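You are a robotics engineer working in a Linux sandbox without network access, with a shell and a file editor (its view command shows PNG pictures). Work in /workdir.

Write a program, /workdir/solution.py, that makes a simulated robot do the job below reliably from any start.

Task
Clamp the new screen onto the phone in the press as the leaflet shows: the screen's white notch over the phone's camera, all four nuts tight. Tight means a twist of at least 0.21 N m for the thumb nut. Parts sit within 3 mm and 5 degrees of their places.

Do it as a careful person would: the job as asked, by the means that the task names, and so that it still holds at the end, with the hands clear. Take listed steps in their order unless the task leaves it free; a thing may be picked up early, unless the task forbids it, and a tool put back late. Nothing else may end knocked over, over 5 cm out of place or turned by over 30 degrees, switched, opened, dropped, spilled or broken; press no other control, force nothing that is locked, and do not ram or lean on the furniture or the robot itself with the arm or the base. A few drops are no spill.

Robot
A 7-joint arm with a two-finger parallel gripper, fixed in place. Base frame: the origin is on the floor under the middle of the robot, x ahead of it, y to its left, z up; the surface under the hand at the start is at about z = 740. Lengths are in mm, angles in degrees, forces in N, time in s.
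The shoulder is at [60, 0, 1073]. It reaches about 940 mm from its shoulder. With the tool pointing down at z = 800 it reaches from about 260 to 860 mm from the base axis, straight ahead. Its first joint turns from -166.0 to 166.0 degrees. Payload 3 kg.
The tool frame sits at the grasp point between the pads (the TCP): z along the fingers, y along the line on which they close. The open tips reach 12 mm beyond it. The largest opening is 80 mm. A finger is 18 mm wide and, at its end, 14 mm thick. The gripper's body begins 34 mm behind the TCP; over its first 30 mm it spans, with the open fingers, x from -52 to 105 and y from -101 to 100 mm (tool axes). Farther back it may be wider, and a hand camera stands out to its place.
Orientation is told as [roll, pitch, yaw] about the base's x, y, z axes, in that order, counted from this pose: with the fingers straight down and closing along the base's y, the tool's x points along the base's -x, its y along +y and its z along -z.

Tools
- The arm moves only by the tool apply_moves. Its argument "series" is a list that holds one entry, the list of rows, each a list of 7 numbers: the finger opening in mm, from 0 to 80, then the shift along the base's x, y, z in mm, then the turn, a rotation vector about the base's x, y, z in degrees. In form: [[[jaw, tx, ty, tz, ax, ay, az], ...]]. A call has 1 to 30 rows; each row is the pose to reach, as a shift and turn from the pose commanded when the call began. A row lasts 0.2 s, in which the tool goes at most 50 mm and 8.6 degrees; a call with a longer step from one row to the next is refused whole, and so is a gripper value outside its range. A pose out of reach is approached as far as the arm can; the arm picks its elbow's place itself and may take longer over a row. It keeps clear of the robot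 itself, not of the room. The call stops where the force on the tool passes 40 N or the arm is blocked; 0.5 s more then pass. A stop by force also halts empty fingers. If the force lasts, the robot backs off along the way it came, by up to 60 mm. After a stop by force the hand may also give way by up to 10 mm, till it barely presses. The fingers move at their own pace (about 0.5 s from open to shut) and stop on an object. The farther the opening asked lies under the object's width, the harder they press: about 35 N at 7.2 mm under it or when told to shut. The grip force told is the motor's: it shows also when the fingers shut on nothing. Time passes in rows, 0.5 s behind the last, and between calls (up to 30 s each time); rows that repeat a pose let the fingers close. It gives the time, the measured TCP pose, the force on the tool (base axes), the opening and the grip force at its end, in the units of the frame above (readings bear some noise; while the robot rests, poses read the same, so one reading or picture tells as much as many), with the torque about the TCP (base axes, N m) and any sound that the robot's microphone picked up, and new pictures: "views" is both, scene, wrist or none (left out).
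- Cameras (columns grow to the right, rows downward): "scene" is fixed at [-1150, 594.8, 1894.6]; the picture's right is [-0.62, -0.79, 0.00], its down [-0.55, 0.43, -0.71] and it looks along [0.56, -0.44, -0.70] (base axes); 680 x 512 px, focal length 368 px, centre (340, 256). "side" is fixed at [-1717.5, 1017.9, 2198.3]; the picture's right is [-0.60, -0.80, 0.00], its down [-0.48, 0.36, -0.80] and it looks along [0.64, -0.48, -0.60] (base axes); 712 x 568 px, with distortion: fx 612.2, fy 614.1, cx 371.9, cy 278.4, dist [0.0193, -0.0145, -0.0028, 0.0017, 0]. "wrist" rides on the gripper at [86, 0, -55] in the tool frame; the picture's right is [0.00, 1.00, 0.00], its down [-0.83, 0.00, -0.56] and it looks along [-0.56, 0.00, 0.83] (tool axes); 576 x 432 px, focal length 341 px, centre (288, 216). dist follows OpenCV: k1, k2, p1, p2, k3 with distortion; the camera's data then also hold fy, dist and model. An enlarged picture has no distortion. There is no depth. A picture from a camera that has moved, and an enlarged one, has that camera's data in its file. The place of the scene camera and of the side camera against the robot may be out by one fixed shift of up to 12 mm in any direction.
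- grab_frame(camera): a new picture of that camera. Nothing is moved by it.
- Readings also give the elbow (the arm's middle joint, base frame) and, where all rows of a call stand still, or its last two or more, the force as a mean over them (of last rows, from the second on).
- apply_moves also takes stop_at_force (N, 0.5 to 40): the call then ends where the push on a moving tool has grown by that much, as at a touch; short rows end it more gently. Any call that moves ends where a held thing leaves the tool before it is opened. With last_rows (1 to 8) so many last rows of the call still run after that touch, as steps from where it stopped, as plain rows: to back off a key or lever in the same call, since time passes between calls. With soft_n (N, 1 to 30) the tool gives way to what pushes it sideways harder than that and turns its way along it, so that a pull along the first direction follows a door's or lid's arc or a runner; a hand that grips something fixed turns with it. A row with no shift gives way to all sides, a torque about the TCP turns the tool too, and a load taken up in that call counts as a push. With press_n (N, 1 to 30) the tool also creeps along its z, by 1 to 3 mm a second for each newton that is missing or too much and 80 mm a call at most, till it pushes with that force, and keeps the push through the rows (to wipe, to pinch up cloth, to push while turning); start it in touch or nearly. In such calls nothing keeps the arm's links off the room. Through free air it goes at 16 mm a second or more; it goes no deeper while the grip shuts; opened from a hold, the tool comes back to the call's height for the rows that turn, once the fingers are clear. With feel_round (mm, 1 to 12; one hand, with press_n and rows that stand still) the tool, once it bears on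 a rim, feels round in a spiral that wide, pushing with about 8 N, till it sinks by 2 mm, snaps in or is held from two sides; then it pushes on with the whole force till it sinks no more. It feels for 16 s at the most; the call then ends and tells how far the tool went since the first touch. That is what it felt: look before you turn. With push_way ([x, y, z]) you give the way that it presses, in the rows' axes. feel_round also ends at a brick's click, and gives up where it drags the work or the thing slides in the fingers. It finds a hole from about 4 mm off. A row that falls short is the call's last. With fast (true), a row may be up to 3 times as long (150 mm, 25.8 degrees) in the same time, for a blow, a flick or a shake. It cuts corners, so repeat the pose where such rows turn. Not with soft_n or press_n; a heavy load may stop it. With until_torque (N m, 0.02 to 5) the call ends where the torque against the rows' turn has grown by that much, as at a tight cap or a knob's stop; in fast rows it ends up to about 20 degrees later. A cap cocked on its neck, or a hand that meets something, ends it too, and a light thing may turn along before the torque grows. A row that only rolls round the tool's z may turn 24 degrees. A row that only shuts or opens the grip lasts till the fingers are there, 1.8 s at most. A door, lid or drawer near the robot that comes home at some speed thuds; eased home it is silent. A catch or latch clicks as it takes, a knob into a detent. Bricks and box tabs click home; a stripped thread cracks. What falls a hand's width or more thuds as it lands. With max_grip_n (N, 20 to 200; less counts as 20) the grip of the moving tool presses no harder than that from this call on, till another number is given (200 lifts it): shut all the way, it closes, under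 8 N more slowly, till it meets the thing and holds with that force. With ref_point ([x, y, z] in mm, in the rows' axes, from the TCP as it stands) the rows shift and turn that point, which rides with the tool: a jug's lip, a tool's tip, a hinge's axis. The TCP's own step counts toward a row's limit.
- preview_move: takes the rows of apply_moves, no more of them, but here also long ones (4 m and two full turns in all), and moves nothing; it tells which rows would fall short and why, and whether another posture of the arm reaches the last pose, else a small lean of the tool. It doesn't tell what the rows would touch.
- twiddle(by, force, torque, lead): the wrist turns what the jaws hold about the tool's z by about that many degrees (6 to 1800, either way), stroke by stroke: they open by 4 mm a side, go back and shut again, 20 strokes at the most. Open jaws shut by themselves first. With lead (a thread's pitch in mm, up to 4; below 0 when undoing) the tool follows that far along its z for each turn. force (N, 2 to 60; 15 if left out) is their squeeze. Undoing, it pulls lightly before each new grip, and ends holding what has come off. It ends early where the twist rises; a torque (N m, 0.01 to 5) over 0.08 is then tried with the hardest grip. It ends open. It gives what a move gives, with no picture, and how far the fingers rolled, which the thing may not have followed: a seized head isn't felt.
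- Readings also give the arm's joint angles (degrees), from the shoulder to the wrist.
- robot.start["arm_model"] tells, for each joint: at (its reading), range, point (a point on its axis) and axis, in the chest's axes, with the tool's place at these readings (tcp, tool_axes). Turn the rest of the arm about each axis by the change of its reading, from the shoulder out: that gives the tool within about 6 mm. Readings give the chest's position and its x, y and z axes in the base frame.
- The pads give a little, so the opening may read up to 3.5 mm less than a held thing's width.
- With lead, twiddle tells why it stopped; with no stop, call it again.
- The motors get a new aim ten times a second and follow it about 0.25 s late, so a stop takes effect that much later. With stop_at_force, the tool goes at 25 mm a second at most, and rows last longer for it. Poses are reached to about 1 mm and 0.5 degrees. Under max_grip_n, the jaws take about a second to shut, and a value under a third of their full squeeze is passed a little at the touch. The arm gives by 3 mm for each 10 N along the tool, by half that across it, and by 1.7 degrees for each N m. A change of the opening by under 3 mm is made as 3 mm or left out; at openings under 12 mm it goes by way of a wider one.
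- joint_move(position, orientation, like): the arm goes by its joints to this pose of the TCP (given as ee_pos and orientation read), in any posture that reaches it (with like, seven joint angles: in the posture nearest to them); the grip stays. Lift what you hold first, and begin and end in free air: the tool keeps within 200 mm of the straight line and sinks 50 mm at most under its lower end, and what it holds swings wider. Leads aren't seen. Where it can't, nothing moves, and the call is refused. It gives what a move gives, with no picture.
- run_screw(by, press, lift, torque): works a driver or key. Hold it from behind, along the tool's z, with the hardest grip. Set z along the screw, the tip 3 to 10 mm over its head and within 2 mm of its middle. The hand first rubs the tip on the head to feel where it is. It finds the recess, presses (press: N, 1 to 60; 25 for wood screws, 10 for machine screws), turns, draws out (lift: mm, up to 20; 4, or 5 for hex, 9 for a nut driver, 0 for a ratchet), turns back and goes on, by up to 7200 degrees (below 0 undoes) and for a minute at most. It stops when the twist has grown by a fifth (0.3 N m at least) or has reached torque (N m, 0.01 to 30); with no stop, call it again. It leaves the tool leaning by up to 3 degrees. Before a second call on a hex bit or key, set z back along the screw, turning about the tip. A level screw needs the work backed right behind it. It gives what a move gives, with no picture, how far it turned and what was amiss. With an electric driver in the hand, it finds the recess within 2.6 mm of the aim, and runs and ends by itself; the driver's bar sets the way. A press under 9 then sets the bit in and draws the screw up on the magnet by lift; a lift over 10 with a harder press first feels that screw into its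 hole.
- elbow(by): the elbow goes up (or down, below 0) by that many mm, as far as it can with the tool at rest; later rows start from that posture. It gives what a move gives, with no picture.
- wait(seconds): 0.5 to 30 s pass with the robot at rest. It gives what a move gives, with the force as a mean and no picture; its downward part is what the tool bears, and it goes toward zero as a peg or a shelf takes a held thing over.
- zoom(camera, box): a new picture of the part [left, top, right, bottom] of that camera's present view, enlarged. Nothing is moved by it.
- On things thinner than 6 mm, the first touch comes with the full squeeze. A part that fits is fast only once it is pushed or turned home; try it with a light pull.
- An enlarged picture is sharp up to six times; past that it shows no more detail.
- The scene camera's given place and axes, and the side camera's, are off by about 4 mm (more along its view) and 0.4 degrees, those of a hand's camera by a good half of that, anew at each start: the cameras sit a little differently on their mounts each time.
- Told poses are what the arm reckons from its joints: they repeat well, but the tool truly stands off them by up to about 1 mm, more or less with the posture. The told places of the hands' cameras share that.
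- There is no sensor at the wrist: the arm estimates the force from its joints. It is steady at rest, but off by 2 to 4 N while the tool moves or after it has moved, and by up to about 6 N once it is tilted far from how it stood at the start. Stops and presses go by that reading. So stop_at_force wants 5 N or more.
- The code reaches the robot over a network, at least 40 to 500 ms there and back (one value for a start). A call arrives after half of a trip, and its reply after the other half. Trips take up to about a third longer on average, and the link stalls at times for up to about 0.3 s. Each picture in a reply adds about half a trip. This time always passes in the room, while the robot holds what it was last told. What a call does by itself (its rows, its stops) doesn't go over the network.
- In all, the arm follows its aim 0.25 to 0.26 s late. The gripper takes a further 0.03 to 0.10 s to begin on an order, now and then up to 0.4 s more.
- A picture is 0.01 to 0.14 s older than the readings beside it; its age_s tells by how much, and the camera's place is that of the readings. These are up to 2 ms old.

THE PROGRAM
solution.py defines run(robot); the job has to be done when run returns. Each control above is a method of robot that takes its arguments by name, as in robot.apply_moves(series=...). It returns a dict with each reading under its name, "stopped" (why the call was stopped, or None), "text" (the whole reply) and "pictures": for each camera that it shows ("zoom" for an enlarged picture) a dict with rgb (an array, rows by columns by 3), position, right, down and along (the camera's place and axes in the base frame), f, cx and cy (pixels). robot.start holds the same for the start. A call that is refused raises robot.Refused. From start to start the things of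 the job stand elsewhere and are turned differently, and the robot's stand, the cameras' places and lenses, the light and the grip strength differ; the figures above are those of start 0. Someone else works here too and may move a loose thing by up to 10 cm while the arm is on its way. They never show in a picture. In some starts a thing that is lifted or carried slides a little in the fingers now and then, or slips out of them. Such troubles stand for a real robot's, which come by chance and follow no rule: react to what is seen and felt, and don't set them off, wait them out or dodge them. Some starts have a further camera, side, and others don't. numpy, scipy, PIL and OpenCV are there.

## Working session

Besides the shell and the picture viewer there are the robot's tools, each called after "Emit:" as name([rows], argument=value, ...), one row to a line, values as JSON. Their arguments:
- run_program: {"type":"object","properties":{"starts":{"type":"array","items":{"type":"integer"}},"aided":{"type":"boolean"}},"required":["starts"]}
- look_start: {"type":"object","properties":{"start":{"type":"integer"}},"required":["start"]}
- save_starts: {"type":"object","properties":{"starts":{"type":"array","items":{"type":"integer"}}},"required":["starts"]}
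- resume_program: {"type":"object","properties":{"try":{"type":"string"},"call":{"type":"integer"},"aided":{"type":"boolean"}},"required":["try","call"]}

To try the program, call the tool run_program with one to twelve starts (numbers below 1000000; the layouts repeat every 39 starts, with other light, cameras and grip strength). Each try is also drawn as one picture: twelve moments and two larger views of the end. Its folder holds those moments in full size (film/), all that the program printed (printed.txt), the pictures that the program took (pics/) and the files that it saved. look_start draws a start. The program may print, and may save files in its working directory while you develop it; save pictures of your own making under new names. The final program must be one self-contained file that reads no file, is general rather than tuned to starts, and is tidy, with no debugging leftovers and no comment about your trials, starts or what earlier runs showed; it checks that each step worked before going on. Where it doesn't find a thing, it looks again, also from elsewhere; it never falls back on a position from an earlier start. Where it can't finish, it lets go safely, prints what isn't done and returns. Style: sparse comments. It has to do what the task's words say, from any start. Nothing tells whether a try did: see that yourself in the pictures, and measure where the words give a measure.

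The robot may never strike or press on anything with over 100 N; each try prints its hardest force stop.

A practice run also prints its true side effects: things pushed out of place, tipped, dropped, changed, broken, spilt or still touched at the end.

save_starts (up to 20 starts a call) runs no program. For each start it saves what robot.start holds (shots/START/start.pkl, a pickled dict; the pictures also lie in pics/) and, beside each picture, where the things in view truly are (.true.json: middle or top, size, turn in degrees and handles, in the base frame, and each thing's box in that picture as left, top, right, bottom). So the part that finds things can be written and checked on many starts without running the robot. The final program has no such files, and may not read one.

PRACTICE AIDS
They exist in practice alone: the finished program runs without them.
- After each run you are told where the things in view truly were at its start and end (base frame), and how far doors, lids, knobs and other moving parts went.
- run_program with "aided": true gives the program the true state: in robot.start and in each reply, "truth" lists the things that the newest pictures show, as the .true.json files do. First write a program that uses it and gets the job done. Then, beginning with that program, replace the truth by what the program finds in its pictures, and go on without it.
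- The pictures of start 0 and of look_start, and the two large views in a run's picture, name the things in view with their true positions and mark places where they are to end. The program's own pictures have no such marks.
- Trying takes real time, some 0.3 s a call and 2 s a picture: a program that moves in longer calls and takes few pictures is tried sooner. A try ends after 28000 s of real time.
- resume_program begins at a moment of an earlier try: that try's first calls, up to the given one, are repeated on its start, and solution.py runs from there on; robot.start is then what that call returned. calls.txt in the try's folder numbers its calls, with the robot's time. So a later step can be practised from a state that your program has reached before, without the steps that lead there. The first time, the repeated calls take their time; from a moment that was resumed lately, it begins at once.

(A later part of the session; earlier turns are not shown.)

```bash
cd /workdir && cat src/c_arm.py src/d_plan.py
```

```text
# The arm

CAMERA_AT, CAMERA_LEAN = np.array([86.0, 0.0, -55.0]), 34.2


def hand(at, heading, pitch=0.0):
    """A tool pose with the camera looking along the heading; pitch turns its view downward."""
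    return pose(at, turn(y=pitch) @ DOWN, heading)


def twist(tool):
    """The hand's heading, counted from the direction in which the arm reaches out."""
    return wrap(bearing(-tool[:3, 0]) - bearing(tool[:3, 3] - SHOULDER), -135)


def wrist_distance(tool):
    back = SHOULDER - apply(tool, (0, 0, -207))
    axial = back @ tool[:3, 2]
    return np.hypot(axial, np.linalg.norm(back - axial * tool[:3, 2]) - 88)


def strain(tool):
    """A cost that grows toward the limits of the arm's reach and of its last joint."""
    distance, angle = wrist_distance(tool), twist(tool)
    if not (208 < distance < 715 and -112 < angle < 202):
        return np.inf
    return (max(distance - 690, 235 - distance, 0) / 8
            + max(-75 - angle, angle - 165, 0) / 8 + abs(angle - 20) / 150)


def between(start, end, pace):
    """Poses from start to end, each within one row's step of the last."""
    ends = []
    for tool in (start, end):
        heading = bearing(tool[:3, 3] - SHOULDER) + twist(tool)
        ends.append(np.r_[tool[:3, 3], heading, rotvec(turn(z=-heading) @ tool[:3, :3] @ DOWN)])
    way = ends[1] - ends[0]
    rows = max(np.linalg.norm(way[:3]) / pace, np.hypot(way[3], 1.3 * np.linalg.norm(way[4:])) / 7.5, 1e-6)
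    steps = np.r_[0.5, np.ones(int(np.ceil(rows)) - 1), 0.5] if rows > 0.5 else np.ones(1)
    states = ends[0] + np.outer(np.cumsum(steps) / steps.sum(), way)
    return [pose(state[:3], turn(*state[4:]) @ DOWN, state[3]) for state in states]


def route(stops, pace=40.0):
    return [tool for start, end in zip(stops, stops[1:]) for tool in between(start, end, pace)]


def tool_of(reply):
    return pose(reply["ee_pos"], Rotation.from_euler("xyz", reply["orientation"], degrees=True).as_matrix() @ DOWN)


class Arm:
    """Moves to absolute poses; aim is the pose commanded last, tool the one measured."""

    def __init__(self, robot):
        wrist = robot.start["pictures"]["wrist"]
        self.robot, self.mount, self.jaw = robot, np.eye(4), 80.0
        self.lens = np.array(wrist["rgb"].shape[1::-1]), wrist["f"]
        self.note(robot.start)

    def note(self, reply, aim=None):
        self.reply, self.tool, self.width = reply, tool_of(reply), reply["gripper_width"]
        if aim is None or max(apart(aim, self.tool)) > 2:
            aim = self.tool
        self.aim = nudged(aim, 0.15 * change_to(self.tool, aim), np.eye(3), aim[:3, 3])

    def rows(self, path):
        changes = np.array([change_to(tool, self.aim) for tool in path])
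        for last, this in zip(changes[:, 3:], changes[1:, 3:]):
            if np.linalg.norm(this - last) > 180:  # the turn has passed a half circle
                this *= 1 - 360 / np.linalg.norm(this)
        return [[[self.jaw, *change] for change in changes.tolist()]]

    def can_follow(self, path):
        samples = path[::-1][::len(path) // 30 + 1][::-1]
        return "would fall short: row" not in self.robot.preview_move(series=self.rows(samples))["text"]

    def follow(self, path, **options):
        """Runs through the poses; tells whether nothing stopped the hand."""
        for first in range(0, len(path), 21):
            part = path[first:first + 21]
            reply = self.robot.apply_moves(series=self.rows(part), **options)
            if reply["stopped"]:
                self.note(reply, raised(part[-1], reply["ee_pos"][2] - part[-1][2, 3]))
                return False
            self.note(reply, part[-1])
            if max(apart(self.tool, part[-1])) > 12:
                return False
        return True

    def move(self, *tools, pace=40.0, **options):
        return self.follow(route([self.aim, *tools], pace), **options)

    def creep(self, tool):
        """Moves slowly and stops at a touch."""
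        return self.move(tool, pace=2.5, stop_at_force=9)

    def rise(self, z):
        self.move(raised(self.aim, max(z - self.aim[2, 3], 0)), pace=20.0)

    @property
    def wound_up(self):
        return abs(self.reply["joint angles"][2]) > 50

    def unwind(self, z):
        """Rises to the height and brings the elbow back over the arm."""
        self.rise(z)
        out, angle = bearing(self.tool[:3, 3] - SHOULDER), np.clip(twist(self.tool), -60, 150)
        try:
            self.note(self.robot.joint_move(position=self.reply["ee_pos"], orientation=[0, 0, float(wrap(out + angle))],
                                            like=[float(out), 0, 0, 120, 0, 60, float(-angle)]))
        except self.robot.Refused:
            print("The arm could not change its posture.")

    def grip(self, jaw):
        self.jaw = float(np.clip(jaw, 0, 80))
        self.follow([self.aim] * 2)

    def press(self, force, **options):
        """Bears down where the hand stands."""
        rows = self.rows([self.aim] * 6)
        self.note(self.robot.apply_moves(series=rows, press_n=force, push_way=[0, 0, -1], **options))

    def twiddle(self, angle, squeeze, torque):
        """Turns a nut and rises from it; tells whether the twist rose to the torque."""
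        self.note(self.robot.twiddle(by=angle, force=squeeze, torque=torque, lead=THREAD_PITCH))
        self.jaw, risen = self.width, "twist" in (self.reply["stopped"] or "")
        note('text', ' | '.join(l for l in self.reply['text'].split('\n') if l.split(':')[0] not in ('t', 'elbow', 'chest position', 'chest axes', 'force', 'grasp_force', 'joint angles', 'mean force')))
        # The last joint may have ended at a limit, where the hand's heading alone would mislead.
        unwind = np.clip((self.reply["joint angles"][6] + 45) / 15, -7.5, 7.5)
        self.follow([pose(self.aim[:3, 3] + (0, 0, min(5 * k, 30)), self.aim[:3, :3], unwind * max(k - 3, 0))
                     for k in range(1, 12)])
        return risen

    def picture(self, points=None):
        """A wrist picture, enlarged so that it just holds the points."""
        size, focus = self.lens
        low, high = np.zeros(2), size
        if points is not None:
            camera = self.tool @ pose(CAMERA_AT, turn(y=-CAMERA_LEAN) @ turn(z=90)) @ self.mount
            local = apply(inverse(camera), points)
            pixels = local[:, :2] / local[:, 2:].clip(20) * focus + size / 2
            low, high = (pixels.min(0) - 8).clip(0, size), (pixels.max(0) + 8).clip(0, size)
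        half = size * max(((high - low) / size).max(), 1 / 6) / 2
        centre = ((low + high) / 2).clip(half, size - half)
        reply = self.robot.zoom(camera="wrist", box=[float(v) for v in (*(centre - half), *(centre + half))])
        note('zoom', reply)
        return View(reply["pictures"]["zoom"], self.tool, self.width, self.mount)


def viewpoint(target, distance, heading, lean, offset):
    """The tool pose for seeing the target along a line that leans so, at an offset from the tool's axis."""
    tool = hand((0, 0, 0), heading, offset - lean)
    sight = turn(z=heading) @ turn(y=-lean) @ (0, 0, -1)
    return shifted(tool, target - distance * sight - apply(tool, CAMERA_AT))


# Planning

Grasp = namedtuple("Grasp", "tool width cost")
Plan = namedtuple("Plan", "cost grasp opening")
Stance = namedtuple("Stance", "cost release rest regrasps")

# For each part: where the fingertips go, the hand's heading there, and the width between them.
PINCHES = {
    GUIDE: [((0, 6.5, 5), 90, 26), ((6.5, 0, 5), 0, 26)],
    PHONE: [((x, 0, 1.8), 0, 56) for x in (0, -7, 7, -25, 25)],
    SCREEN: [((x, 0, -1.8), 0, 56) for x in (0, -7, 7, -25, 25)],
    PAD: [((x, 0, 2), 0, 56) for x in (0, -7, 7, -25, 25)],
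    BRIDGE: [((x, 0, 23.8), 0, 22) for x in (0, -14, 14)],
    NUT: [((0, 0, 2.5), heading, 28) for heading in range(0, 180, 20)],
}
# For a part that lies anyhow: a point between the pads, the turn that lays y across it, and the width.
GRIPS = {
    GUIDE: [((0, 6.5, 10), turn(z=90), 26), ((6.5, 0, 10), turn(), 26), ((6.5, 6.5, 10), turn(x=90), 20),
            ((0, 0, 10), turn(z=45), 36.5)],
    BRIDGE: [((x, 0, 27), turn(), 22) for x in range(-42, 43, 21)] + [((x, 0, 16), turn(x=90), 32) for x in (-42, 42)],
    NUT: [((0, 0, z), turn(z=heading), 28) for z in (7, 10) for heading in range(0, 180, 15)],
    **{shape: [((x, 0, shape.height / 2), turn(), 56) for x in range(-48, 49, 8)] for shape in SLABS},
}
# The ways in which a part stands, with the regrasps that it then takes to set it upright.
STANCES = {
    GUIDE: [(turn(), 0), (turn(x=-90), 1), (turn(y=90), 1), (turn(x=90), 1.2), (turn(y=-90), 1.2)],
    BRIDGE: [(turn(), 0), (turn(y=90), 1), (turn(y=-90), 1), (turn(x=90), 2), (turn(x=-90), 2)],
    NUT: [(turn(), 0)] + [(turn(x=90) @ turn(z=heading), 1) for heading in range(0, 360, 15)],
    PHONE: [(turn(), 0)], SCREEN: [(turn(), 0)], PAD: [(turn(), 0), (turn(x=180), 0)],
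}
# Nothing is known of the room beyond the mat's ends, so the hand keeps within these.
FENCES = np.array(list(product((-605, 605), range(-400, 500, 20), range(0, 650, 20))), float)
REGRASP_COST = 9.0


def pinch(tips, heading, pitch):
    return hand(np.add(tips, (0, 0, 9 * np.sin(np.radians(abs(pitch))))), heading, pitch) @ pose((0, 0, -12))


def grasps(shape):
    """Ways to hold an upright part, with the tool's pose in the part's frame."""
    for (tips, heading, width), flip, pitch, spare in product(PINCHES[shape], (0, 180), range(-32, 33, 8), (0, 2.4)):
        cost = abs(pitch) / 10 + spare * 0.8 + (0 if shape is GUIDE else abs(tips[0]) / 7)
        yield Grasp(pinch(np.add(tips, (0, 0, spare)), heading + flip, pitch), width, cost)


def odd_grasps(thing):
    """Ways to hold a part that has fallen over or leans on something; their cost includes laying it down."""
    shape, itself = thing.shape, Space(None, [Thing(thing.shape, pose())])
    for (point, axes, width), flip, pitch, depth in product(GRIPS[shape], (0, 180), range(0, 360, 9), (9, 5, 2)):
        tool = pose(point, axes) @ hand((0, 0, 0), flip, pitch) @ pose((0, 0, depth - 12))
        world = thing.pose @ tool
        if tilt(world) > 110 and abs(world[2, 1]) < 0.65 and itself.gaps(tool, hand_blocks(80)[:5]).min() > 3:
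            parking = min((stance.cost for stance in stances(shape, tool, width)), default=np.inf)
            yield Grasp(tool, width, 1 + parking + (180 - tilt(world)) / 20 + (9 - depth) / 3 + abs(point[0]) / 30)


def pushes(thing, way, floor):
    """Poses of the shut fingers behind a part for pushing it that way, from low to high."""
    if thing.shape in SLABS and abs(way @ thing.pose[:3, 2]) > 0.3 * np.sin(np.radians(tilt(thing.pose))) + 0.05:
        return []
    skin, side, found = thing.skin - thing.middle, np.cross((0, 0, 1), way), []
    heights = np.arange(max(floor + 2, thing.bottom), thing.middle[2] + 4, 3) - thing.middle[2]
    for z, offset in product(heights, (0, -12, 12)):
        ahead = skin[(np.abs(skin @ side - offset) < 14) & (skin[:, 2] > z + 2)] @ way
        if len(ahead) > 20:
            tips = thing.middle + (ahead.min() - 14) * way + offset * side + (0, 0, z)
            found += [pinch(tips, bearing(way) + flip, 0) for flip in (0, 180)]
    return found


def draws(thing):
    """Poses of the shut fingers on top of a part."""
    top, skin = apply(thing.pose, np.mean([solid.mean(0) for solid in thing.shape.solids], 0)), thing.skin
    top[2] = skin[np.linalg.norm((skin - top)[:, :2], axis=1) < 10, 2].max()
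    inward = bearing(SHOULDER - top)
    return [pinch(top, inward + flip, pitch) for flip, pitch in product((0, 90, 180), range(-40, 41, 8))]


def lowest(tool, boxes):
    return tool[2, 3] + (boxes * tool[2, :3, None]).min(2).sum(1).min()


def landing(frame, tool):
    """The tool's pose for letting go of a part at the frame, with the fingertips above its foot."""
    return raised(frame @ tool, max(0.3, 0.9 - lowest(tool, hand_blocks(0)[5:])))


def stances(shape, tool, width):
    """Ways to lay down a part that is held so, with its pose when let go and its pose at rest."""
    boxes = hand_blocks(width + 8)
    level = [(axes, regrasps) for axes, regrasps in STANCES[shape] if abs(axes[2] @ tool[:3, 1]) < 0.3]
    for (axes, regrasps), lean in product(level, range(-24, 25, 6)):
        leaning, resting = (Thing(shape, pose(axes=spin) @ pose(-shape.middle))
                            for spin in (turn(*(lean * axes @ tool[:3, 1])) @ axes, axes))
        start = raised(leaning.pose, -leaning.bottom)
        drop = max(0.3, 0.9 - lowest(start @ tool, boxes[5:]), 7 - lowest(start @ tool, boxes[:5]))
        if drop < 12 and tilt(start @ tool) > 100:
            yield Stance(3 * REGRASP_COST * regrasps + lean ** 2 / 40 + drop / 2, raised(start, drop),
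                         raised(resting.pose, -resting.bottom), regrasps)


class Space:
    """What the hand has to keep clear of."""

    def __init__(self, mat, things, failures=()):
        self.mat, self.failures = mat, failures
        self.clouds = [thing.skin for thing in things] + ([apply(mat.pose, FENCES)] if mat else [])
        self.bounds = np.array([(cloud.min(0), cloud.max(0)) for cloud in self.clouds])

    def gaps(self, frame, boxes):
        """The distance from boxes in the frame to each thing, up to 30 mm."""
        low, high, back = boxes[:, :, 0], boxes[:, :, 1], inverse(frame)
        first, last = low.min(0) - 30, high.max(0) + 30
        extent = apply(frame, block(*zip(first, last)))
        found = np.full(len(self.clouds), 30.0)
        for k in np.flatnonzero(((self.bounds[:, 0] < extent.max(0)) & (self.bounds[:, 1] > extent.min(0))).all(1)):
            points = apply(back, self.clouds[k])
            points = points[((points > first) & (points < last)).all(1), None]
            found[k] = np.sqrt((np.maximum(low - points, points - high).clip(0) ** 2).sum(2).min(initial=900))
        return found

    def headroom(self, tool, boxes):
        """How far the fingertips are above the mat, or above the bench beside it."""
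        tips = apply(tool, np.vstack([block(*box) for box in boxes[5::3]]))
        return (tips[:, 2] + MAT_HEIGHT * off_mat(self.mat, tips, 6)).min() - self.mat.pose[2, 3]

    def doubt(self, tool):
        """A cost for poses like those at which something has gone wrong before."""
        distances = [apart(tool, failure) for failure in self.failures]
        return sum(10 * (distance < 60 and angle < 14) + 2 * (distance < 15) for distance, angle in distances)

    def cost(self, tool, jaw):
        """Grows as the hand comes near to things or to the limits of the arm."""
        boxes, cost = hand_blocks(jaw), max(strain(tool), strain(raised(tool, 50)))
        if cost == np.inf or lowest(tool, boxes[:5]) < self.mat.pose[2, 3] + 6 or self.headroom(tool, boxes) < 0:
            return np.inf
        fingers, body = self.gaps(tool, boxes[5:]), self.gaps(tool, boxes[:5])
        if fingers.min() < 0.4 or body.min() < 3:
            return np.inf
        return cost + self.doubt(tool) + ((6 - fingers).clip(0) ** 2).sum() / 8 + ((12 - body).clip(0) ** 2).sum() / 20

    def taking(self, tool, width):
        """The cost of closing round a part, and the best opening for it."""
        if self.cost(tool, width + 1) == np.inf:
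            return np.inf, 0
        openings = {min(width + spare, 80) for spare in (14, 8, 4)}
        return min((self.cost(tool, jaw) + 12 / (jaw - width), jaw) for jaw in openings)

    def best_grasp(self, thing, options):
        """Of the grasps, each with a cost so far, the cheapest that can be had."""
        best = Plan(np.inf, None, 0)
        for grasp, cost in sorted(options, key=lambda option: option[1]):
            if cost >= best.cost:
                break
            extra, opening = self.taking(thing.pose @ grasp.tool, grasp.width)
            if cost + extra < best.cost:
                best = Plan(cost + extra, grasp, opening)
        return best

    def seating(self, shape, tool, width, seats):
        """The cost of the best seat for a part that is held so, and that seat's number."""
        if shape is NUT and (tilt(tool) < 177 or np.hypot(*tool[:2, 3]) > 1.5 or tool[2, 3] > 20):
            return np.inf, 0
        if tilt(tool) < 130:
            return np.inf, 0
        return min((self.cost(landing(seat, tool), width + 6), k) for k, seat in enumerate(seats))

    def room_for(self, thing):
        """The distance from a part's core to the nearest thing: 2 mm where they touch."""
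        box = np.c_[thing.shape.corners.min(0) + 2, np.maximum(thing.shape.corners.max(0) - 2, 10)]
        return self.gaps(thing.pose, box[None]).min()
```

```bash
cd /workdir && sed -n 1,350p src/e_job.py
```

```text
# Moving and finding things

KIT = {GUIDE: 4, PHONE: 1, SCREEN: 1, PAD: 1, BRIDGE: 2, NUT: 4}


def persist(step, failure, tries):
    """Repeats a step until it returns something true."""
    for _ in range(tries):
        try:
            result = step()
            if result:
                return result
        except Mishap as mishap:
            print(f"Trying again: {mishap}.")
    raise Stuck(failure)


class Bench:
    """What is known of the things on the bench, and the looking that keeps it up to date."""

    def __init__(self, robot):
        self.robot, self.arm = robot, Arm(robot)
        self.mat = self.leaflet = self.rests = self.base = None
        self.loose = []
        self.built = []  # posed in the base's frame
        self.held, self.held_width = None, 0.0  # posed in the tool frame
        self.trail = None  # where a part went astray
        self.failures = []  # tool poses that did not work out for the part in hand

    @property
    def press(self):
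        built = [Thing(part.shape, self.base.pose @ part.pose) for part in self.built]
        return [self.base] + built if self.base else []

    def others(self, *but):
        return [thing for thing in [self.leaflet, self.rests] + self.press + self.loose if thing and thing not in but]

    def space(self, *but):
        return Space(self.mat, self.others(*but), self.failures)

    def missing(self, shape):
        return KIT[shape] - sum(thing.shape is shape for thing in self.loose + self.built + [self.held] if thing)

    def floor_under(self, thing):
        """The height of what a part lies on, and whether that is even."""
        top = self.mat.pose[2, 3]
        if off_mat(self.mat, thing.corners).any():
            return top - MAT_HEIGHT, False
        on_rests = thing.shape is SCREEN and self.rests and np.hypot(*(thing.middle - self.rests.middle)[:2]) < 12
        return top + (REST_HEIGHT if on_rests else 0), True

    def lose(self, thing, reason):
        """Forgets a loose part, to be searched for where it was."""
        self.loose, self.trail = [other for other in self.loose if other is not thing], thing.middle
        raise Mishap(reason)

    def check_hold(self):
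        arm = self.arm
        if self.held and (arm.width < self.held_width - 5 or "left the tool" in (arm.reply["stopped"] or "")):
            note('text', f'SLIP {arm.tool[:3, 3]} w {arm.width} {arm.reply["stopped"]}')
            name, self.trail, self.held = self.held.shape.name, apply(arm.tool, self.held.middle), None
            arm.move(raised(arm.aim, 50), pace=15.0)
            raise Mishap(f"the {name} slipped out of the fingers")

    def paths_to(self, goal):
        """Paths that pass just over whatever stands between: the straight one first, then detours."""
        arm, space, floor = self.arm, self.space(), self.mat.pose[2, 3]
        boxes, pace = hand_blocks(max(arm.jaw, arm.width)), 22.0 if self.held else 30.0
        if self.held:
            boxes = np.vstack([boxes, [np.c_[self.held.corners.min(0), self.held.corners.max(0) + (0, 0, 4)]]])

        def clear(tool, margin):
            return min(lowest(tool, boxes) - floor, space.gaps(tool, boxes).min()) > margin

        straight = between(arm.aim, goal, pace)
        middle = straight[len(straight) // 2]
        for margin, detour in product((7, 2), (0, 70, -70, 160, -160)):
            aside = shifted(middle, turn(z=bearing(middle[:3, 3] - SHOULDER)) @ (detour, 0, 0))
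            path = [arm.aim] + (route([arm.aim, aside, goal], pace) if detour else straight)
            needs = [next((lift for lift in range(0, 300, 4) if clear(raised(tool, lift), margin)), np.inf)
                     for tool in path]
            if max(needs) < np.inf:
                rows = np.arange(len(path))
                lifts = (needs - 12 * (np.abs(rows - rows[:, None]) - 1).clip(0)).max(1)
                path = [raised(tool, lift) for tool, lift in zip(path, lifts)]
                yield between(arm.aim, path[0], 15.0) + path[1:] + between(path[-1], goal, 15.0)

    def travel(self, goal):
        arm, high = self.arm, self.mat.pose[2, 3] + 250
        path = None if arm.wound_up and not self.held else next(filter(arm.can_follow, self.paths_to(goal)), None)
        if path is None and abs(arm.reply["joint angles"][2]) > 20:
            note('text', f'UNWIND {arm.reply["joint angles"]}')
            arm.unwind(high)
            self.check_hold()
            path = next(filter(arm.can_follow, self.paths_to(goal)), None)
        arrived = path is not None and arm.follow(path) and max(apart(arm.tool, goal)) < 4
        self.check_hold()
        if not arrived:
            note('short' if path else 'nopath', goal)
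            self.failures.append(goal)
            if path:
                arm.move(raised(arm.aim, 40), pace=15.0)
            raise Mishap("the hand could not get where it was sent")

    def look(self, target, distance, points=None, lean=15, heading=None):
        """Takes a picture of the target from a place that is free and in reach."""
        space, options = self.space(), []
        wanted = bearing(-self.arm.tool[:3, 0]) if heading is None else heading
        for swing, slant, scale in product(range(-180, 180, 20), range(-20, 31, 10), (1, 0.85)):
            tool = viewpoint(target, distance * scale, wanted + swing, lean + slant, 12 if self.held else CAMERA_LEAN)
            cost = 3 * strain(tool) + abs(swing) / (90 if heading is None else 30) + abs(slant) / 15 + 5 * (1 - scale)
            options.append((cost + space.doubt(tool), tool))
        for cost, tool in sorted(options, key=lambda option: option[0]):
            if cost < np.inf and space.gaps(tool, hand_blocks(80)).min() > 25:
                if not self.held:
                    self.arm.jaw = 80.0
                self.travel(tool)
                break
        return self.arm.picture(points)

    def scan(self, distance=480, lean=10):
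        """Pictures of the whole mat."""
        stations = [-330, -110, 110, 330]
        if apply(inverse(self.mat.pose), self.arm.tool[:3, 3])[0] > 0:
            stations.reverse()
        return [self.look(apply(self.mat.pose, (x, 0, 0)), distance,
                          apply(self.mat.pose, block((x - 160, x + 160), (-230, 230), (0,))),
                          lean, bearing(self.mat.pose[:3, 1])) for x in stations]

    def survey(self):
        """Finds the mat, the leaflet, the base and the parts, and calibrates the camera on the base."""
        for mat in self.likely_mats():
            self.set_mat(mat)
            poster = self.look(apply(self.mat.pose, (0, 260, 90)), 500, None, 35, bearing(self.mat.pose[:3, 1]))
            views = self.scan()
            mat = best_of(candidates(MAT, views + [poster], self.mat.pose, (160, 60), mat.pose[2, 3], 1)) or mat
            self.set_mat(fit(mat, views, (5, 5, FIXED, FIXED, FIXED, 0.7)))
            if self.find_base(views, self.mat.pose, MAT_SIZE):
                break
        else:
            raise Mishap("the press was not seen")
        guesses = [self.mat.pose @ pose((x, y, -MAT_HEIGHT), yaw=yaw)
                   for x, y, yaw in product((-100, -35, 30, 95), (200, 220, 240), (-6, 0, 6))]
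        leaflet = best_of(fit(Thing(LEAFLET, guess), [poster], (20, 10, FIXED, 0.3, FIXED, 3),
                              axes=self.mat.pose[:3, :3]) for guess in guesses)
        if leaflet.match > 0.5:
            self.leaflet = leaflet
        persist(self.calibrate_camera, "the camera could not be calibrated", 3)
        self.find_parts(views, self.mat.pose, MAT_SIZE + 70)
        for thing in self.loose:
            if thing.shape is SCREEN and abs(thing.bottom - self.mat.pose[2, 3] - REST_HEIGHT) < 4:
                self.rests = Thing(RESTS, raised(thing.pose, self.mat.pose[2, 3] + REST_HEIGHT - thing.bottom))
        return True

    def likely_mats(self):
        arm, top, start = self.arm, BENCH_Z + MAT_HEIGHT, self.robot.start
        home, area = np.add(start["ee_pos"], (0, 0, 80)), pose((*start["ee_pos"][:2], 0))
        views = [View(start["pictures"][name], tool_of(start), start["gripper_width"]) for name in ("scene", "wrist")]
        yield from candidates(MAT, views, area, (480, 480), top, 1)
        for swing in (-40, 40, 120):
            arm.move(hand(home, bearing(home - SHOULDER) + swing))
            views.append(arm.picture())
        yield from candidates(MAT, views, area, (480, 480), top, 2)

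    def set_mat(self, mat):
        """Takes the mat with its y axis away from the robot, and the leaflet as close behind it."""
        if mat.pose[:3, 1] @ (mat.middle - SHOULDER) < 0:
            mat.pose = mat.pose @ pose(yaw=180)
        self.mat, self.leaflet = mat, Thing(LEAFLET, mat.pose @ pose((0, 200, -MAT_HEIGHT)))

    def calibrate_camera(self):
        out = bearing(self.base.middle - SHOULDER)
        stands = ((-60, 10, 300), (-30, 38, 230), (30, 12, 230), (75, 38, 300), (120, 15, 280))
        views = [self.look(self.base.middle, distance, self.base.corners, lean, out + swing)
                 for swing, lean, distance in stands]
        if not calibrate(self.base, views):
            self.relocate_base()
        self.mat.pose[2, 3] = self.base.pose[2, 3]
        return True

    def fit_base(self, frame, views, spread):
        guides = [part for part in self.built if part.shape is GUIDE]
        covers = [Thing(part.shape, frame @ part.pose) for part in self.built if part not in guides]
        if self.held:
            covers.append(Thing(self.held.shape, self.arm.tool @ self.held.pose))
        seen = fit(Thing(with_parts(BASE, guides), frame), views, spread, covers)
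        return Thing(BASE, seen.pose, seen.match)

    def confirm_base(self, views):
        """Tells whether the pictures show the press where it was, and refines its pose."""
        for spread, enough in (((0.7, 0.7, 0.5, FIXED, FIXED, 0.4), 0.65), ((3, 3, 1, FIXED, FIXED, 2), 0.58)):
            base = self.fit_base(self.base.pose, views, spread)
            note('base', base, self.base)
            if base.match > enough:
                self.base = base
                return True
        return False

    def find_base(self, views, area, half):
        frames = [guess.pose for guess in candidates(BASE, views, area, half, self.mat.pose[2, 3], 3)]
        if self.base:
            frames = [frame @ pose(yaw=180 * (frame[:3, 0] @ self.base.pose[:3, 0] < 0))
                      for frame in frames + [self.base.pose]]
        base = best_of(self.fit_base(frame, views, (3, 3, 1, FIXED, FIXED, 2)) for frame in frames)
        if base is None or base.match < 0.58:
            return False
        self.base = base
        return True

    def relocate_base(self):
        """Looks for the press anew; whatever was under way has to begin again."""
        if not (self.find_base([self.look(self.base.middle, 380)], self.base.pose, (130, 130))
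                or self.find_base(self.circle_round(self.base.middle), self.base.pose, (130, 130))
                or self.find_base(self.scan(), self.mat.pose, MAT_SIZE)):
            raise Stuck("the press was lost from sight")
        raise Mishap("the press was not seen where it had been")

    def circle_round(self, place):
        """Pictures of a place from three sides."""
        out, place = bearing(place - SHOULDER), np.r_[place[:2], self.mat.pose[2, 3] + 15]
        return [self.look(place, 330, place + block((-90, 90), (-90, 90), (0,)), 22, out + swing)
                for swing in (-70, 35, 140)]

    def find_parts(self, views, area, half, hunches=()):
        """Renews what is known of the loose parts, as far as the pictures show them."""
        guesses = [thing for thing in self.loose if any(view.shows(thing) for view in views)]
        self.loose = [thing for thing in self.loose if thing not in guesses]
        for shape, rest in [(shape, 0) for shape in KIT] + [(SCREEN, REST_HEIGHT)]:
            count = KIT[shape] - sum(part.shape is shape for part in self.built)
            if count:
                guesses += candidates(shape, views, area, half, self.mat.pose[2, 3] + rest, count + 2)
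        press = self.press
        found = [recognise(guess, views, press, *self.floor_under(guess)) for guess in guesses + list(hunches)
                 if any(view.shows(guess) for view in views)]
        found.sort(key=lambda thing: 0.2 * off_mat(self.mat, [thing.middle], 20).any() - thing.merit)
        for spare, thing in product((False, True), found):
            wanted = self.missing(thing.shape) > 0 and thing.match > 0.65
            if ((wanted or spare and thing.match > 0.85 and not off_mat(self.mat, [thing.middle], 20).any())
                    and not any(thing.clashes(other) for other in self.loose)
                    and not any(thing.overlaps(other, -1) for other in press + [self.leaflet])):
                self.loose.append(thing)
        note('parts', self.loose)

    def search(self, shape, place, seats):
        """Looks round a place for a part that may lie anyhow, even in its seat."""
        views = self.circle_round(place)
        if any(view.shows(self.base) for view in views):
            self.find_base(views, self.base.pose, (130, 130))
        others = self.others()
        hunches = [fit(guess, views, (2, 2, 2, 3, 3, 3), others)
                   for guess in tumbled(shape, views, place, self.mat.pose[2, 3], others)]
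        hunches = sorted(hunches, key=lambda thing: -thing.merit)[:3]
        note('parts', hunches)
        self.find_parts(views, pose(place), (170, 170),
                        hunches + [Thing(shape, self.base.pose @ seat) for seat in seats[:4]])

    def search_all(self, shape, seats):
        """Goes over the whole mat, ever more closely, until a part of this kind turns up."""
        stations = [self.base.middle] + list(apply(self.mat.pose, block(range(-360, 361, 144), (-90, 90), (0,))))
        for step in [(480, 10), (400, 30)] + stations:
            if len(step) == 2:
                views = self.scan(*step)
                self.find_base(views, self.mat.pose, MAT_SIZE)
                self.find_parts(views, self.mat.pose, MAT_SIZE + 70)
            else:
                self.search(shape, step, seats)
            if any(thing.shape is shape for thing in self.loose):
                return
        raise Stuck(f"no {shape.name} was found")

    def find(self, shape, seats):
        """The loose part of this kind that lies nearest to the press, freshly seen with what lies round it."""
        fresh = self.trail is not None
        if fresh:
            place, self.trail = self.trail, None
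            self.search(shape, place, seats)
        if not any(thing.shape is shape for thing in self.loose):
            self.search_all(shape, seats)
        thing = min((thing for thing in self.loose if thing.shape is shape),
                    key=lambda thing: np.linalg.norm(thing.middle - self.base.middle))
        if fresh and np.linalg.norm((thing.middle - place)[:2]) < 120:
            return thing
        view = self.look(thing.middle, 290)
        if view.shows(self.base):
            self.find_base([view], self.base.pose, (130, 130))
        self.find_parts([view], pose(thing.middle), (170, 170))
        if thing in self.loose:
            self.loose.remove(thing)
        seen = [other for other in self.loose if other.shape is shape and view.shows(other)]
        nearest = min(seen, key=lambda other: np.linalg.norm(other.middle - thing.middle), default=None)
        if nearest is None or self.missing(shape) > 0 and np.linalg.norm(nearest.middle - thing.middle) > 15:
            self.lose(thing, f"the {shape.name} was not seen where it had been")
        return nearest


# The job

# The height on the base at which each part meets what guides it.
RIMS = {GUIDE: PEG_TOP, PHONE: 32, SCREEN: 32, PAD: 32, BRIDGE: STUD_TOP, NUT: STUD_TOP}
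NUT_SEAT = PLATE + BRIDGE.height
SNUG, TIGHT = 0.15, 0.27  # N m; the latter has a margin over the 0.21 that is asked


def over(tool, height):
    """A pose above the tool's from which it gets there without moving along the line of its fingers' closing."""
    return shifted(tool, height * ((0, 0, 1) - tool[2, 1] * tool[:3, 1]))


class Job(Bench):
    """The handling of the parts."""

    home = None  # where the press stood before any nut was turned
    tight = 0  # nuts that have borne the twist

    def seat_costs(self, shape, seats, space):
        """Each grasp with the cost of seating the part from it."""
        placed = [self.base.pose @ seat for seat in seats]
        return [(grasp, grasp.cost + space.seating(shape, grasp.tool, grasp.width, placed)[0])
                for grasp in grasps(shape)]

    def options(self, thing, direct):
        """The grasps for a part as it lies, each with the cost of all that follows."""
        anew = min(cost for _, cost in direct) + REGRASP_COST
        found = [(grasp, min(cost, grasp.cost + anew)) for grasp, cost in direct if tilt(thing.pose) < 50]
        if tilt(thing.pose) > 15 or thing.bottom > self.mat.pose[2, 3] + PLATE - 2:
            found += [(grasp, grasp.cost + anew) for grasp in odd_grasps(thing)]
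        return found

    def fetch(self, thing, seats):
        """Picks a part up, if possible so that it can be seated with the same grip."""
        space = self.space(thing)
        direct = self.seat_costs(thing.shape, seats, space)
        for _ in range(3):
            options = self.options(thing, direct)
            plan = space.best_grasp(thing, options)
            note('plan', thing, plan)
            if plan.grasp is None:
                return self.move_aside(thing, options, space)
            if self.hover(thing, plan):
                break
        else:
            self.failures.append(self.arm.tool)
            self.lose(thing, f"the {thing.shape.name} looks different in each picture")
        self.close_on(thing, plan, space)
        self.loose.remove(thing)
        self.held, self.held_width = Thing(thing.shape, inverse(self.arm.tool) @ thing.pose), self.arm.width
        self.arm.move(raised(self.arm.aim, 15), pace=5.0, stop_at_force=20)
        self.check_hold()
```

```bash
cd /workdir && sed -n 351,700p src/e_job.py
```

```text
    def hover(self, thing, plan):
        """Brings the hand over a part and looks again; tells whether it lies as was thought."""
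        self.arm.jaw = plan.opening
        self.travel(over(thing.pose @ plan.grasp.tool, 50))
        seen = recognise(thing, [self.arm.picture(thing.corners)], self.others(thing), *self.floor_under(thing))
        note('hover', seen, thing)
        if seen.match < 0.6:
            self.failures.append(self.arm.tool)
            self.lose(thing, f"the {thing.shape.name} is not where it was")
        distance, angle = apart(seen.pose, thing.pose)
        thing.pose = seen.pose
        return distance < 4 and angle < 5

    def close_on(self, thing, plan, space):
        arm, tool = self.arm, thing.pose @ plan.grasp.tool
        if arm.move(over(tool, 40), pace=15.0) and arm.move(over(tool, 10), pace=5.0, stop_at_force=12):
            arm.creep(tool)
        note('down', tool)
        if apart(arm.tool, tool)[0] < 2.5:
            if thing.shape is SCREEN and space.headroom(tool, hand_blocks(plan.opening)) < 2:
                arm.press(4)
            arm.grip(0)
            note('gripped', tool)
            if -5.5 < arm.width - plan.grasp.width < 3:
                return
            arm.grip(plan.opening)
        arm.move(over(tool, 50), pace=15.0)
        self.failures.append(tool)
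        self.lose(thing, f"the fingers did not get hold of the {thing.shape.name}")

    def ways_aside(self, thing, options, space):
        """Strokes that move a part to where it may be taken: cost, first pose, shift, and whether from on top."""
        room, inward = space.room_for(thing), bearing(SHOULDER - thing.middle)
        leaning = room < 4 and tilt(thing.pose) > 12
        far = wrist_distance(hand(thing.middle, 0)) > 670
        on_top = min(draws(thing), key=lambda tool: space.cost(tool, 0) + (180 - tilt(tool)) / 10)
        for swing in range(0, 360, 15 if leaning else 30):
            way = turn(z=inward + swing) @ (1, 0, 0)
            behind = min(pushes(thing, way, self.mat.pose[2, 3]) if room < 4 else [], default=None,
                         key=lambda tool: space.cost(tool, 0) + space.cost(shifted(tool, 30 * way), 0) + tool[2, 3] / 3)
            tools = [(on_top, True)] + [(behind, False)] * (behind is not None)
            for length in range(10, 91, 10):
                moved = Thing(thing.shape, shifted(thing.pose, length * way + (0, 0, 4 * leaning)))
                tools = [(tool, top) for tool, top in tools if space.cost(shifted(tool, length * way), 0) < np.inf]
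                if not tools or room > 0.5 and space.room_for(moved) < max(min(room, 8) - 1.5, 0.3):
                    break
                gain = (space.room_for(moved) - room + 0.4 * far * length * np.cos(np.radians(swing))
                        + 0.2 * leaning * (np.linalg.norm(moved.middle - self.base.middle)
                                           - np.linalg.norm(thing.middle - self.base.middle)))
                lagging = Thing(thing.shape, shifted(thing.pose, (length - 7) * way))
                cost = min(100 - gain, np.inf if leaning else space.best_grasp(lagging, options).cost + length / 80)
                cost += 3 * off_mat(self.mat, moved.corners).any()
                for tool, top in tools:
                    yield cost + space.cost(tool, 0) + 30 * (top and leaning), tool, length * way, top

    def move_aside(self, thing, options, space):
        """Draws or pushes a part that is too far off, hemmed in or leaning steeply."""
        arm = self.arm
        cost, tool, shift, on_top = min(self.ways_aside(thing, options, space), key=lambda way: way[0],
                                        default=[np.inf] * 4)
        if cost == np.inf:
            self.lose(thing, f"there is no way to take the {thing.shape.name}")
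        note('text', f'ASIDE {shift} top {on_top} tilt {tilt(tool):.0f} cost {cost:.1f} at {tool[:3, 3]}')
        arm.jaw = 0.0
        self.travel(raised(tool, 30))
        self.failures.append(tool)
        if on_top:
            arm.move(raised(tool, 2), pace=5.0, stop_at_force=9)
            arm.press(8)
            arm.move(shifted(arm.aim, shift), pace=4.0, press_n=8, push_way=[0, 0, -1], stop_at_force=22)
        elif arm.creep(tool):
            arm.move(shifted(tool, shift * (1 + 5 / np.linalg.norm(shift))), pace=4.0, stop_at_force=8)
        note('drawn', shifted(tool, shift))
        arm.move(raised(arm.aim, 45), pace=10.0)
        thing.pose = shifted(thing.pose, shift)

    def measure_hold(self):
        """Sees how the part lies in the fingers."""
        arm, shape = self.arm, self.held.shape
        guess = Thing(pad_shape(arm.width) if shape is PAD else shape, arm.tool @ self.held.pose)
        views, axes = [arm.picture(np.vstack([guess.corners, guess.corners - (0, 0, 10)]))], arm.tool[:3, :3]
        seen = best_of(fit(guess, views, spread, axes=axes) for spread in ((1,) * 6, (2, 2, 2, 3, 3, 3)))
        lower = [Thing(guess.shape, raised(guess.pose, -drop)) for drop in (4, 8, 12)]
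        slid = best_of(fit(thing, views, (1.5, 1, 2.5, 1.5, lean, 1.5), axes=axes)
                       for thing, lean in product(lower, (3, 8)))
        seen = fit(slid if slid.match > seen.match + 0.04 else seen, views, (1,) * 6, axes=axes)
        note('held', seen, guess)
        if seen.match > 0.5:
            self.held.pose = inverse(arm.tool) @ seen.pose

    def let_go(self):
        arm, self.held = self.arm, None
        arm.grip(self.held_width + 8)
        arm.move(raised(arm.aim, 15), pace=5.0)
        arm.move(raised(arm.aim, 35), pace=15.0)

    def free_spot(self, tool, rest, options):
        """A place with room for the held part and for the hand, and where one of the grasps can be had."""
        shape, space, here = self.held.shape, self.space(), self.arm.tool[:3, 3]
        if shape is SCREEN and self.rests:
            spots = [self.rests.pose @ pose(yaw=yaw) for yaw in (0, 180)]
            for spot in sorted(spots, key=lambda spot: strain(spot @ tool)):
                if space.cost(spot @ tool, self.held_width + 8) < 15:
                    return spot
        spots = [self.mat.pose @ pose((x, y, 0), yaw=yaw)
                 for x, y, yaw in product(range(-360, 361, 30), range(-120, 121, 30), range(0, 360, 30))]
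        spots.sort(key=lambda spot: 40 * strain(spot @ tool) + np.linalg.norm(spot[:3, 3] - here) / 5)
        for margin, spot in product((28, 16, 8), spots):
            laid = Thing(shape, spot @ rest)
            if (space.room_for(laid) > margin and space.cost(spot @ tool, self.held_width + 8) < 75 / margin
                    and (not options or space.best_grasp(laid, options).cost < 100 / margin)):
                return spot
        if options:
            return self.free_spot(tool, rest, ())
        raise Stuck(f"there is no free spot for the {shape.name}")

    def park(self, options=()):
        """Lays the held part down, upright if it can, to be taken again with one of the grasps."""
        arm, shape, tool = self.arm, self.held.shape, inverse(self.held.pose)
        as_held = Thing(shape, pose(axes=(arm.tool @ self.held.pose)[:3, :3]))
        _, release, rest, regrasps = min(stances(shape, tool, self.held_width), key=lambda stance: stance.cost,
                                         default=[raised(as_held.pose, -as_held.bottom)] * 3 + [0])
        if shape is PAD and tilt(rest) > 175:
            rest = rest @ pose((0, 0, shape.height), turn(x=180))
        if options and regrasps:  # the next grip has to bring it nearer to upright
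            options = [(grasp, 1.5) for grasp in odd_grasps(Thing(shape, rest))
                       if grasp.cost < (3 * regrasps - 1) * REGRASP_COST]
        spot = self.free_spot(release @ tool, rest, options)
        note('park', Thing(shape, spot @ rest), Thing(shape, spot @ rest))
        self.travel(raised(spot @ release @ tool, 25))
        self.measure_hold()
        sunk = Thing(shape, arm.tool @ self.held.pose).bottom - Thing(shape, spot @ release).bottom
        arm.creep(raised(arm.aim, -min(sunk, 26)))
        self.check_hold()
        self.let_go()
        self.loose.append(Thing(shape, spot @ rest))

    def insert(self, seat):
        """Lowers the held part onto its seat, giving way sideways and feeling round if it catches."""
        arm, shape = self.arm, self.held.shape

        def at(height):
            return raised(self.base.pose @ seat @ inverse(self.held.pose), height - seat[2, 3])

        self.travel(at(STUD_TOP + 14))
        self.measure_hold()
        if not self.confirm_base([arm.picture(self.base.corners)]):
            self.relocate_base()
        tool, placed = inverse(self.held.pose), self.base.pose @ seat
        if self.space().seating(shape, tool, self.held_width, [placed])[0] == np.inf:
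            raise Mishap(f"the {shape.name} has moved in the fingers")
        goal = landing(placed, tool)
        if arm.move(at(STUD_TOP + 8), at(RIMS[shape] + 3), pace=5.0, stop_at_force=12):
            arm.move(raised(goal, -1.5 * (shape is not SCREEN)), pace=0.5 if shape is NUT else 1.2,
                     soft_n=3, stop_at_force=14)
        note('seated', goal)
        self.check_hold()
        if arm.tool[2, 3] > goal[2, 3] + 2.2 and shape is not NUT:
            arm.press(8, feel_round=3)
            note('felt', goal)
            self.check_hold()
        if arm.tool[2, 3] > goal[2, 3] + 2.2:
            arm.move(raised(arm.aim, at(STUD_TOP + 14)[2, 3] - arm.aim[2, 3]), pace=5.0, stop_at_force=20)
            self.check_hold()
            self.failures.append(goal)
            raise Mishap(f"the {shape.name} did not go in")

    def accept(self, thing, seats):
        """Counts a part as built in if it lies in one of the seats."""
        frame = inverse(self.base.pose) @ thing.pose
        for seat in seats:
            distance = np.linalg.norm(thing.middle - apply(self.base.pose @ seat, thing.shape.middle))
            angle = apart(frame, seat)[1] * (0.6 if thing.shape is GUIDE else 1)
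            if thing.shape is NUT:
                distance, angle = np.linalg.norm((frame - seat)[:3, 3] * (1, 1, 0.5)), tilt(frame) / 2
            if thing.match > 0.68 and distance < 2.6 and angle < 4:
                self.built.append(Thing(thing.shape, seat))
                return True
        return False

    def place(self, seats):
        """Puts the held part in a seat and checks it there, or lays it down for a better grip."""
        shape, space = self.held.shape, self.space()
        cost, number = space.seating(shape, inverse(self.held.pose), self.held_width,
                                     [self.base.pose @ seat for seat in seats])
        direct = sorted(self.seat_costs(shape, seats, space), key=lambda option: option[1])
        if cost > direct[0][1] + REGRASP_COST + 2:
            return self.park([(grasp, cost - direct[0][1]) for grasp, cost in direct if cost < direct[0][1] + 4])
        self.insert(seats[number])
        if shape is NUT:
            self.arm.twiddle(300, 15, SNUG)
            self.held = None
        else:
            self.let_go()
        guess = Thing(shape, self.base.pose @ seats[number])
        views = [self.arm.picture(guess.corners)]
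        seen = best_of(fit(way, views, (2, 2, 2, 2, 2, 3), self.press) for way in guess.either_way())
        note('check', seen, guess)
        if not self.accept(seen, seats):
            self.lose(guess, f"the {shape.name} was not seen in its seat")
        return True

    def install(self, shape, seats):
        """Brings a part of this kind to one of the seats that are still free."""
        seats = [seat for seat in seats if not any(
            part.shape is shape and apart(part.pose, seat)[0] < 20 for part in self.built)]

        def step():
            if self.held:
                return self.place(seats)
            thing = self.find(shape, seats)
            if self.accept(thing, seats):
                self.loose.remove(thing)
                return True
            return self.fetch(thing, seats)

        persist(step, f"the {shape.name} could not be put in its place", 30)
        self.failures.clear()
        if sum(part.shape is shape for part in self.built) == KIT[shape]:
            self.loose = [thing for thing in self.loose if thing.shape is not shape]

    def phone_seats(self):
        """The ways round for the phone that let the wrist bring the screen the same way round."""
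        seats = [pose((0, 0, PLATE), yaw=yaw) for yaw in (0, 180)]
        for screen in self.loose:
            if screen.shape is SCREEN:
                costs = [min(grasp.cost + strain(screen.pose @ grasp.tool) + strain(self.base.pose @ seat @ grasp.tool)
                             for grasp in grasps(SCREEN)) for seat in seats]
                return [seat for seat, cost in zip(seats, costs) if cost <= min(costs) + 2]
        return seats

    def reach_round(self, nut):
        """Brings the open fingers round a nut on its stud and notes its height; tells whether it is there."""
        arm = self.arm

        def above(frame, height):
            return hand(frame[:3, 3] + (0, 0, 16 + height), bearing(frame[:3, 3] - SHOULDER) + 130)

        arm.jaw = 38.0
        self.travel(above(self.base.pose @ nut.pose, 30))
        views = [arm.picture(self.base.corners)]
        if not self.confirm_base(views):
            self.relocate_base()
        guess = Thing(NUT, self.base.pose @ nut.pose)
        seen = best_of(fit(Thing(NUT, raised(guess.pose, -drop)), views, (1, 1, 2, FIXED, FIXED, FIXED))
                       for drop in (0, (nut.pose[2, 3] - NUT_SEAT) / 2))
        note('nut', seen, guess)
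        if seen.match < 0.55:
            return False
        nut.pose[2, 3] = seen.pose[2, 3] - self.base.pose[2, 3]
        note('text', f'left {nut.pose[2, 3] - NUT_SEAT:.2f}')
        # A grip draws the press along a little, so the hand errs toward where the press stood.
        back = (self.home - self.base.middle).clip(-1.2, 1.2) * (1, 1, 0)
        if not arm.move(above(shifted(seen.pose, back), 0), pace=5.0, stop_at_force=12):
            arm.move(raised(arm.aim, 30))
            raise Mishap("the fingers did not get round the nut")
        return True

    def add_nut(self):
        """Puts a nut on a free stud and runs it down to the bridge."""
        seats = [pose((*STUD * way, STUD_TOP - 3), yaw=yaw) for yaw in range(0, 360, 40) for way in QUADRANTS]
        self.install(NUT, seats)
        nut, risen = self.built[-1], False

        def step():
            nonlocal risen
            if not self.reach_round(nut):
                self.trail = apply(self.base.pose, self.built.pop().middle)
                return True
            if risen and nut.pose[2, 3] < NUT_SEAT + 1.5:
                self.arm.move(raised(self.arm.aim, 30))
                return True
            risen = self.arm.twiddle(1800, 15, SNUG)
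            return False

        persist(step, "a nut does not run down its stud", 10)
        return nut in self.built

    def turn_nut(self, nut, squeeze, torque):
        """Gives a nut a quarter turn or less; tells whether the twist rose to the torque."""
        persist(lambda: self.reach_round(nut), "a nut is not seen on its stud", 4)
        return self.arm.twiddle(90, squeeze, torque)

    def tighten(self):
        """Tightens the nuts crosswise."""
        nuts = sorted((part for part in self.built if part.shape is NUT),
                      key=lambda nut: QUADRANTS.index(tuple(np.sign(nut.pose[:2, 3]))))
        for nut in nuts:
            self.tight += any(self.turn_nut(nut, 60, TIGHT) for _ in range(4))
        # The wrist springs back from a stop, so the last turn has none: the light squeeze limits its twist.
        for nut in nuts:
            self.turn_nut(nut, 28, 1.0)

    def build(self):
        persist(self.survey, "the press was not found", 2)
        for _ in range(4):
            self.install(GUIDE, [pose((*(PEG - 6.5) * way, PLATE), yaw=bearing(way) - 45) for way in QUADRANTS])
        self.install(PHONE, self.phone_seats())
        self.install(SCREEN, [raised(self.built[-1].pose, PHONE.height)])
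        self.install(PAD, [raised(self.built[-1].pose, SCREEN.height) @ pose(yaw=yaw) for yaw in (0, 180)])
        for _ in range(2):
            self.install(BRIDGE, [pose((x, 0, PLATE), yaw=yaw) for x in (-STUD[0], STUD[0]) for yaw in (90, -90)])
        self.home = self.base.middle
        for _ in range(4):
            persist(self.add_nut, "a nut does not stay on its stud", 3)
        self.tighten()

    def withdraw(self):
        """Lays down what is held and takes the hand clear."""
        arm = self.arm
        try:
            persist(lambda: not self.held or self.park(), "the part could not be laid down", 4)
        except (Stuck, self.robot.Refused):
            if self.held:
                bottom = Thing(self.held.shape, arm.tool @ self.held.pose).bottom
                arm.creep(raised(arm.aim, self.mat.pose[2, 3] - bottom))
                self.let_go()
        arm.rise(BENCH_Z + 200)

    def undone(self):
        left = [(count - sum(part.shape is shape for part in self.built), f"{shape.name} to put in")
                for shape, count in KIT.items()] + [(KIT[NUT] - self.tight, "thumb nut to tighten")]
        return ", ".join(f"{count} x {what}" for count, what in left if count > 0)


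def run(robot):
    job = Job(robot)
    try:
        job.build()
    except (Stuck, robot.Refused) as problem:
        print(f"Stopped: {problem}.")
    job.withdraw()
    print(f"Not done: {job.undone()}." if job.undone() else "The screen is clamped and all four nuts are tight.")
```

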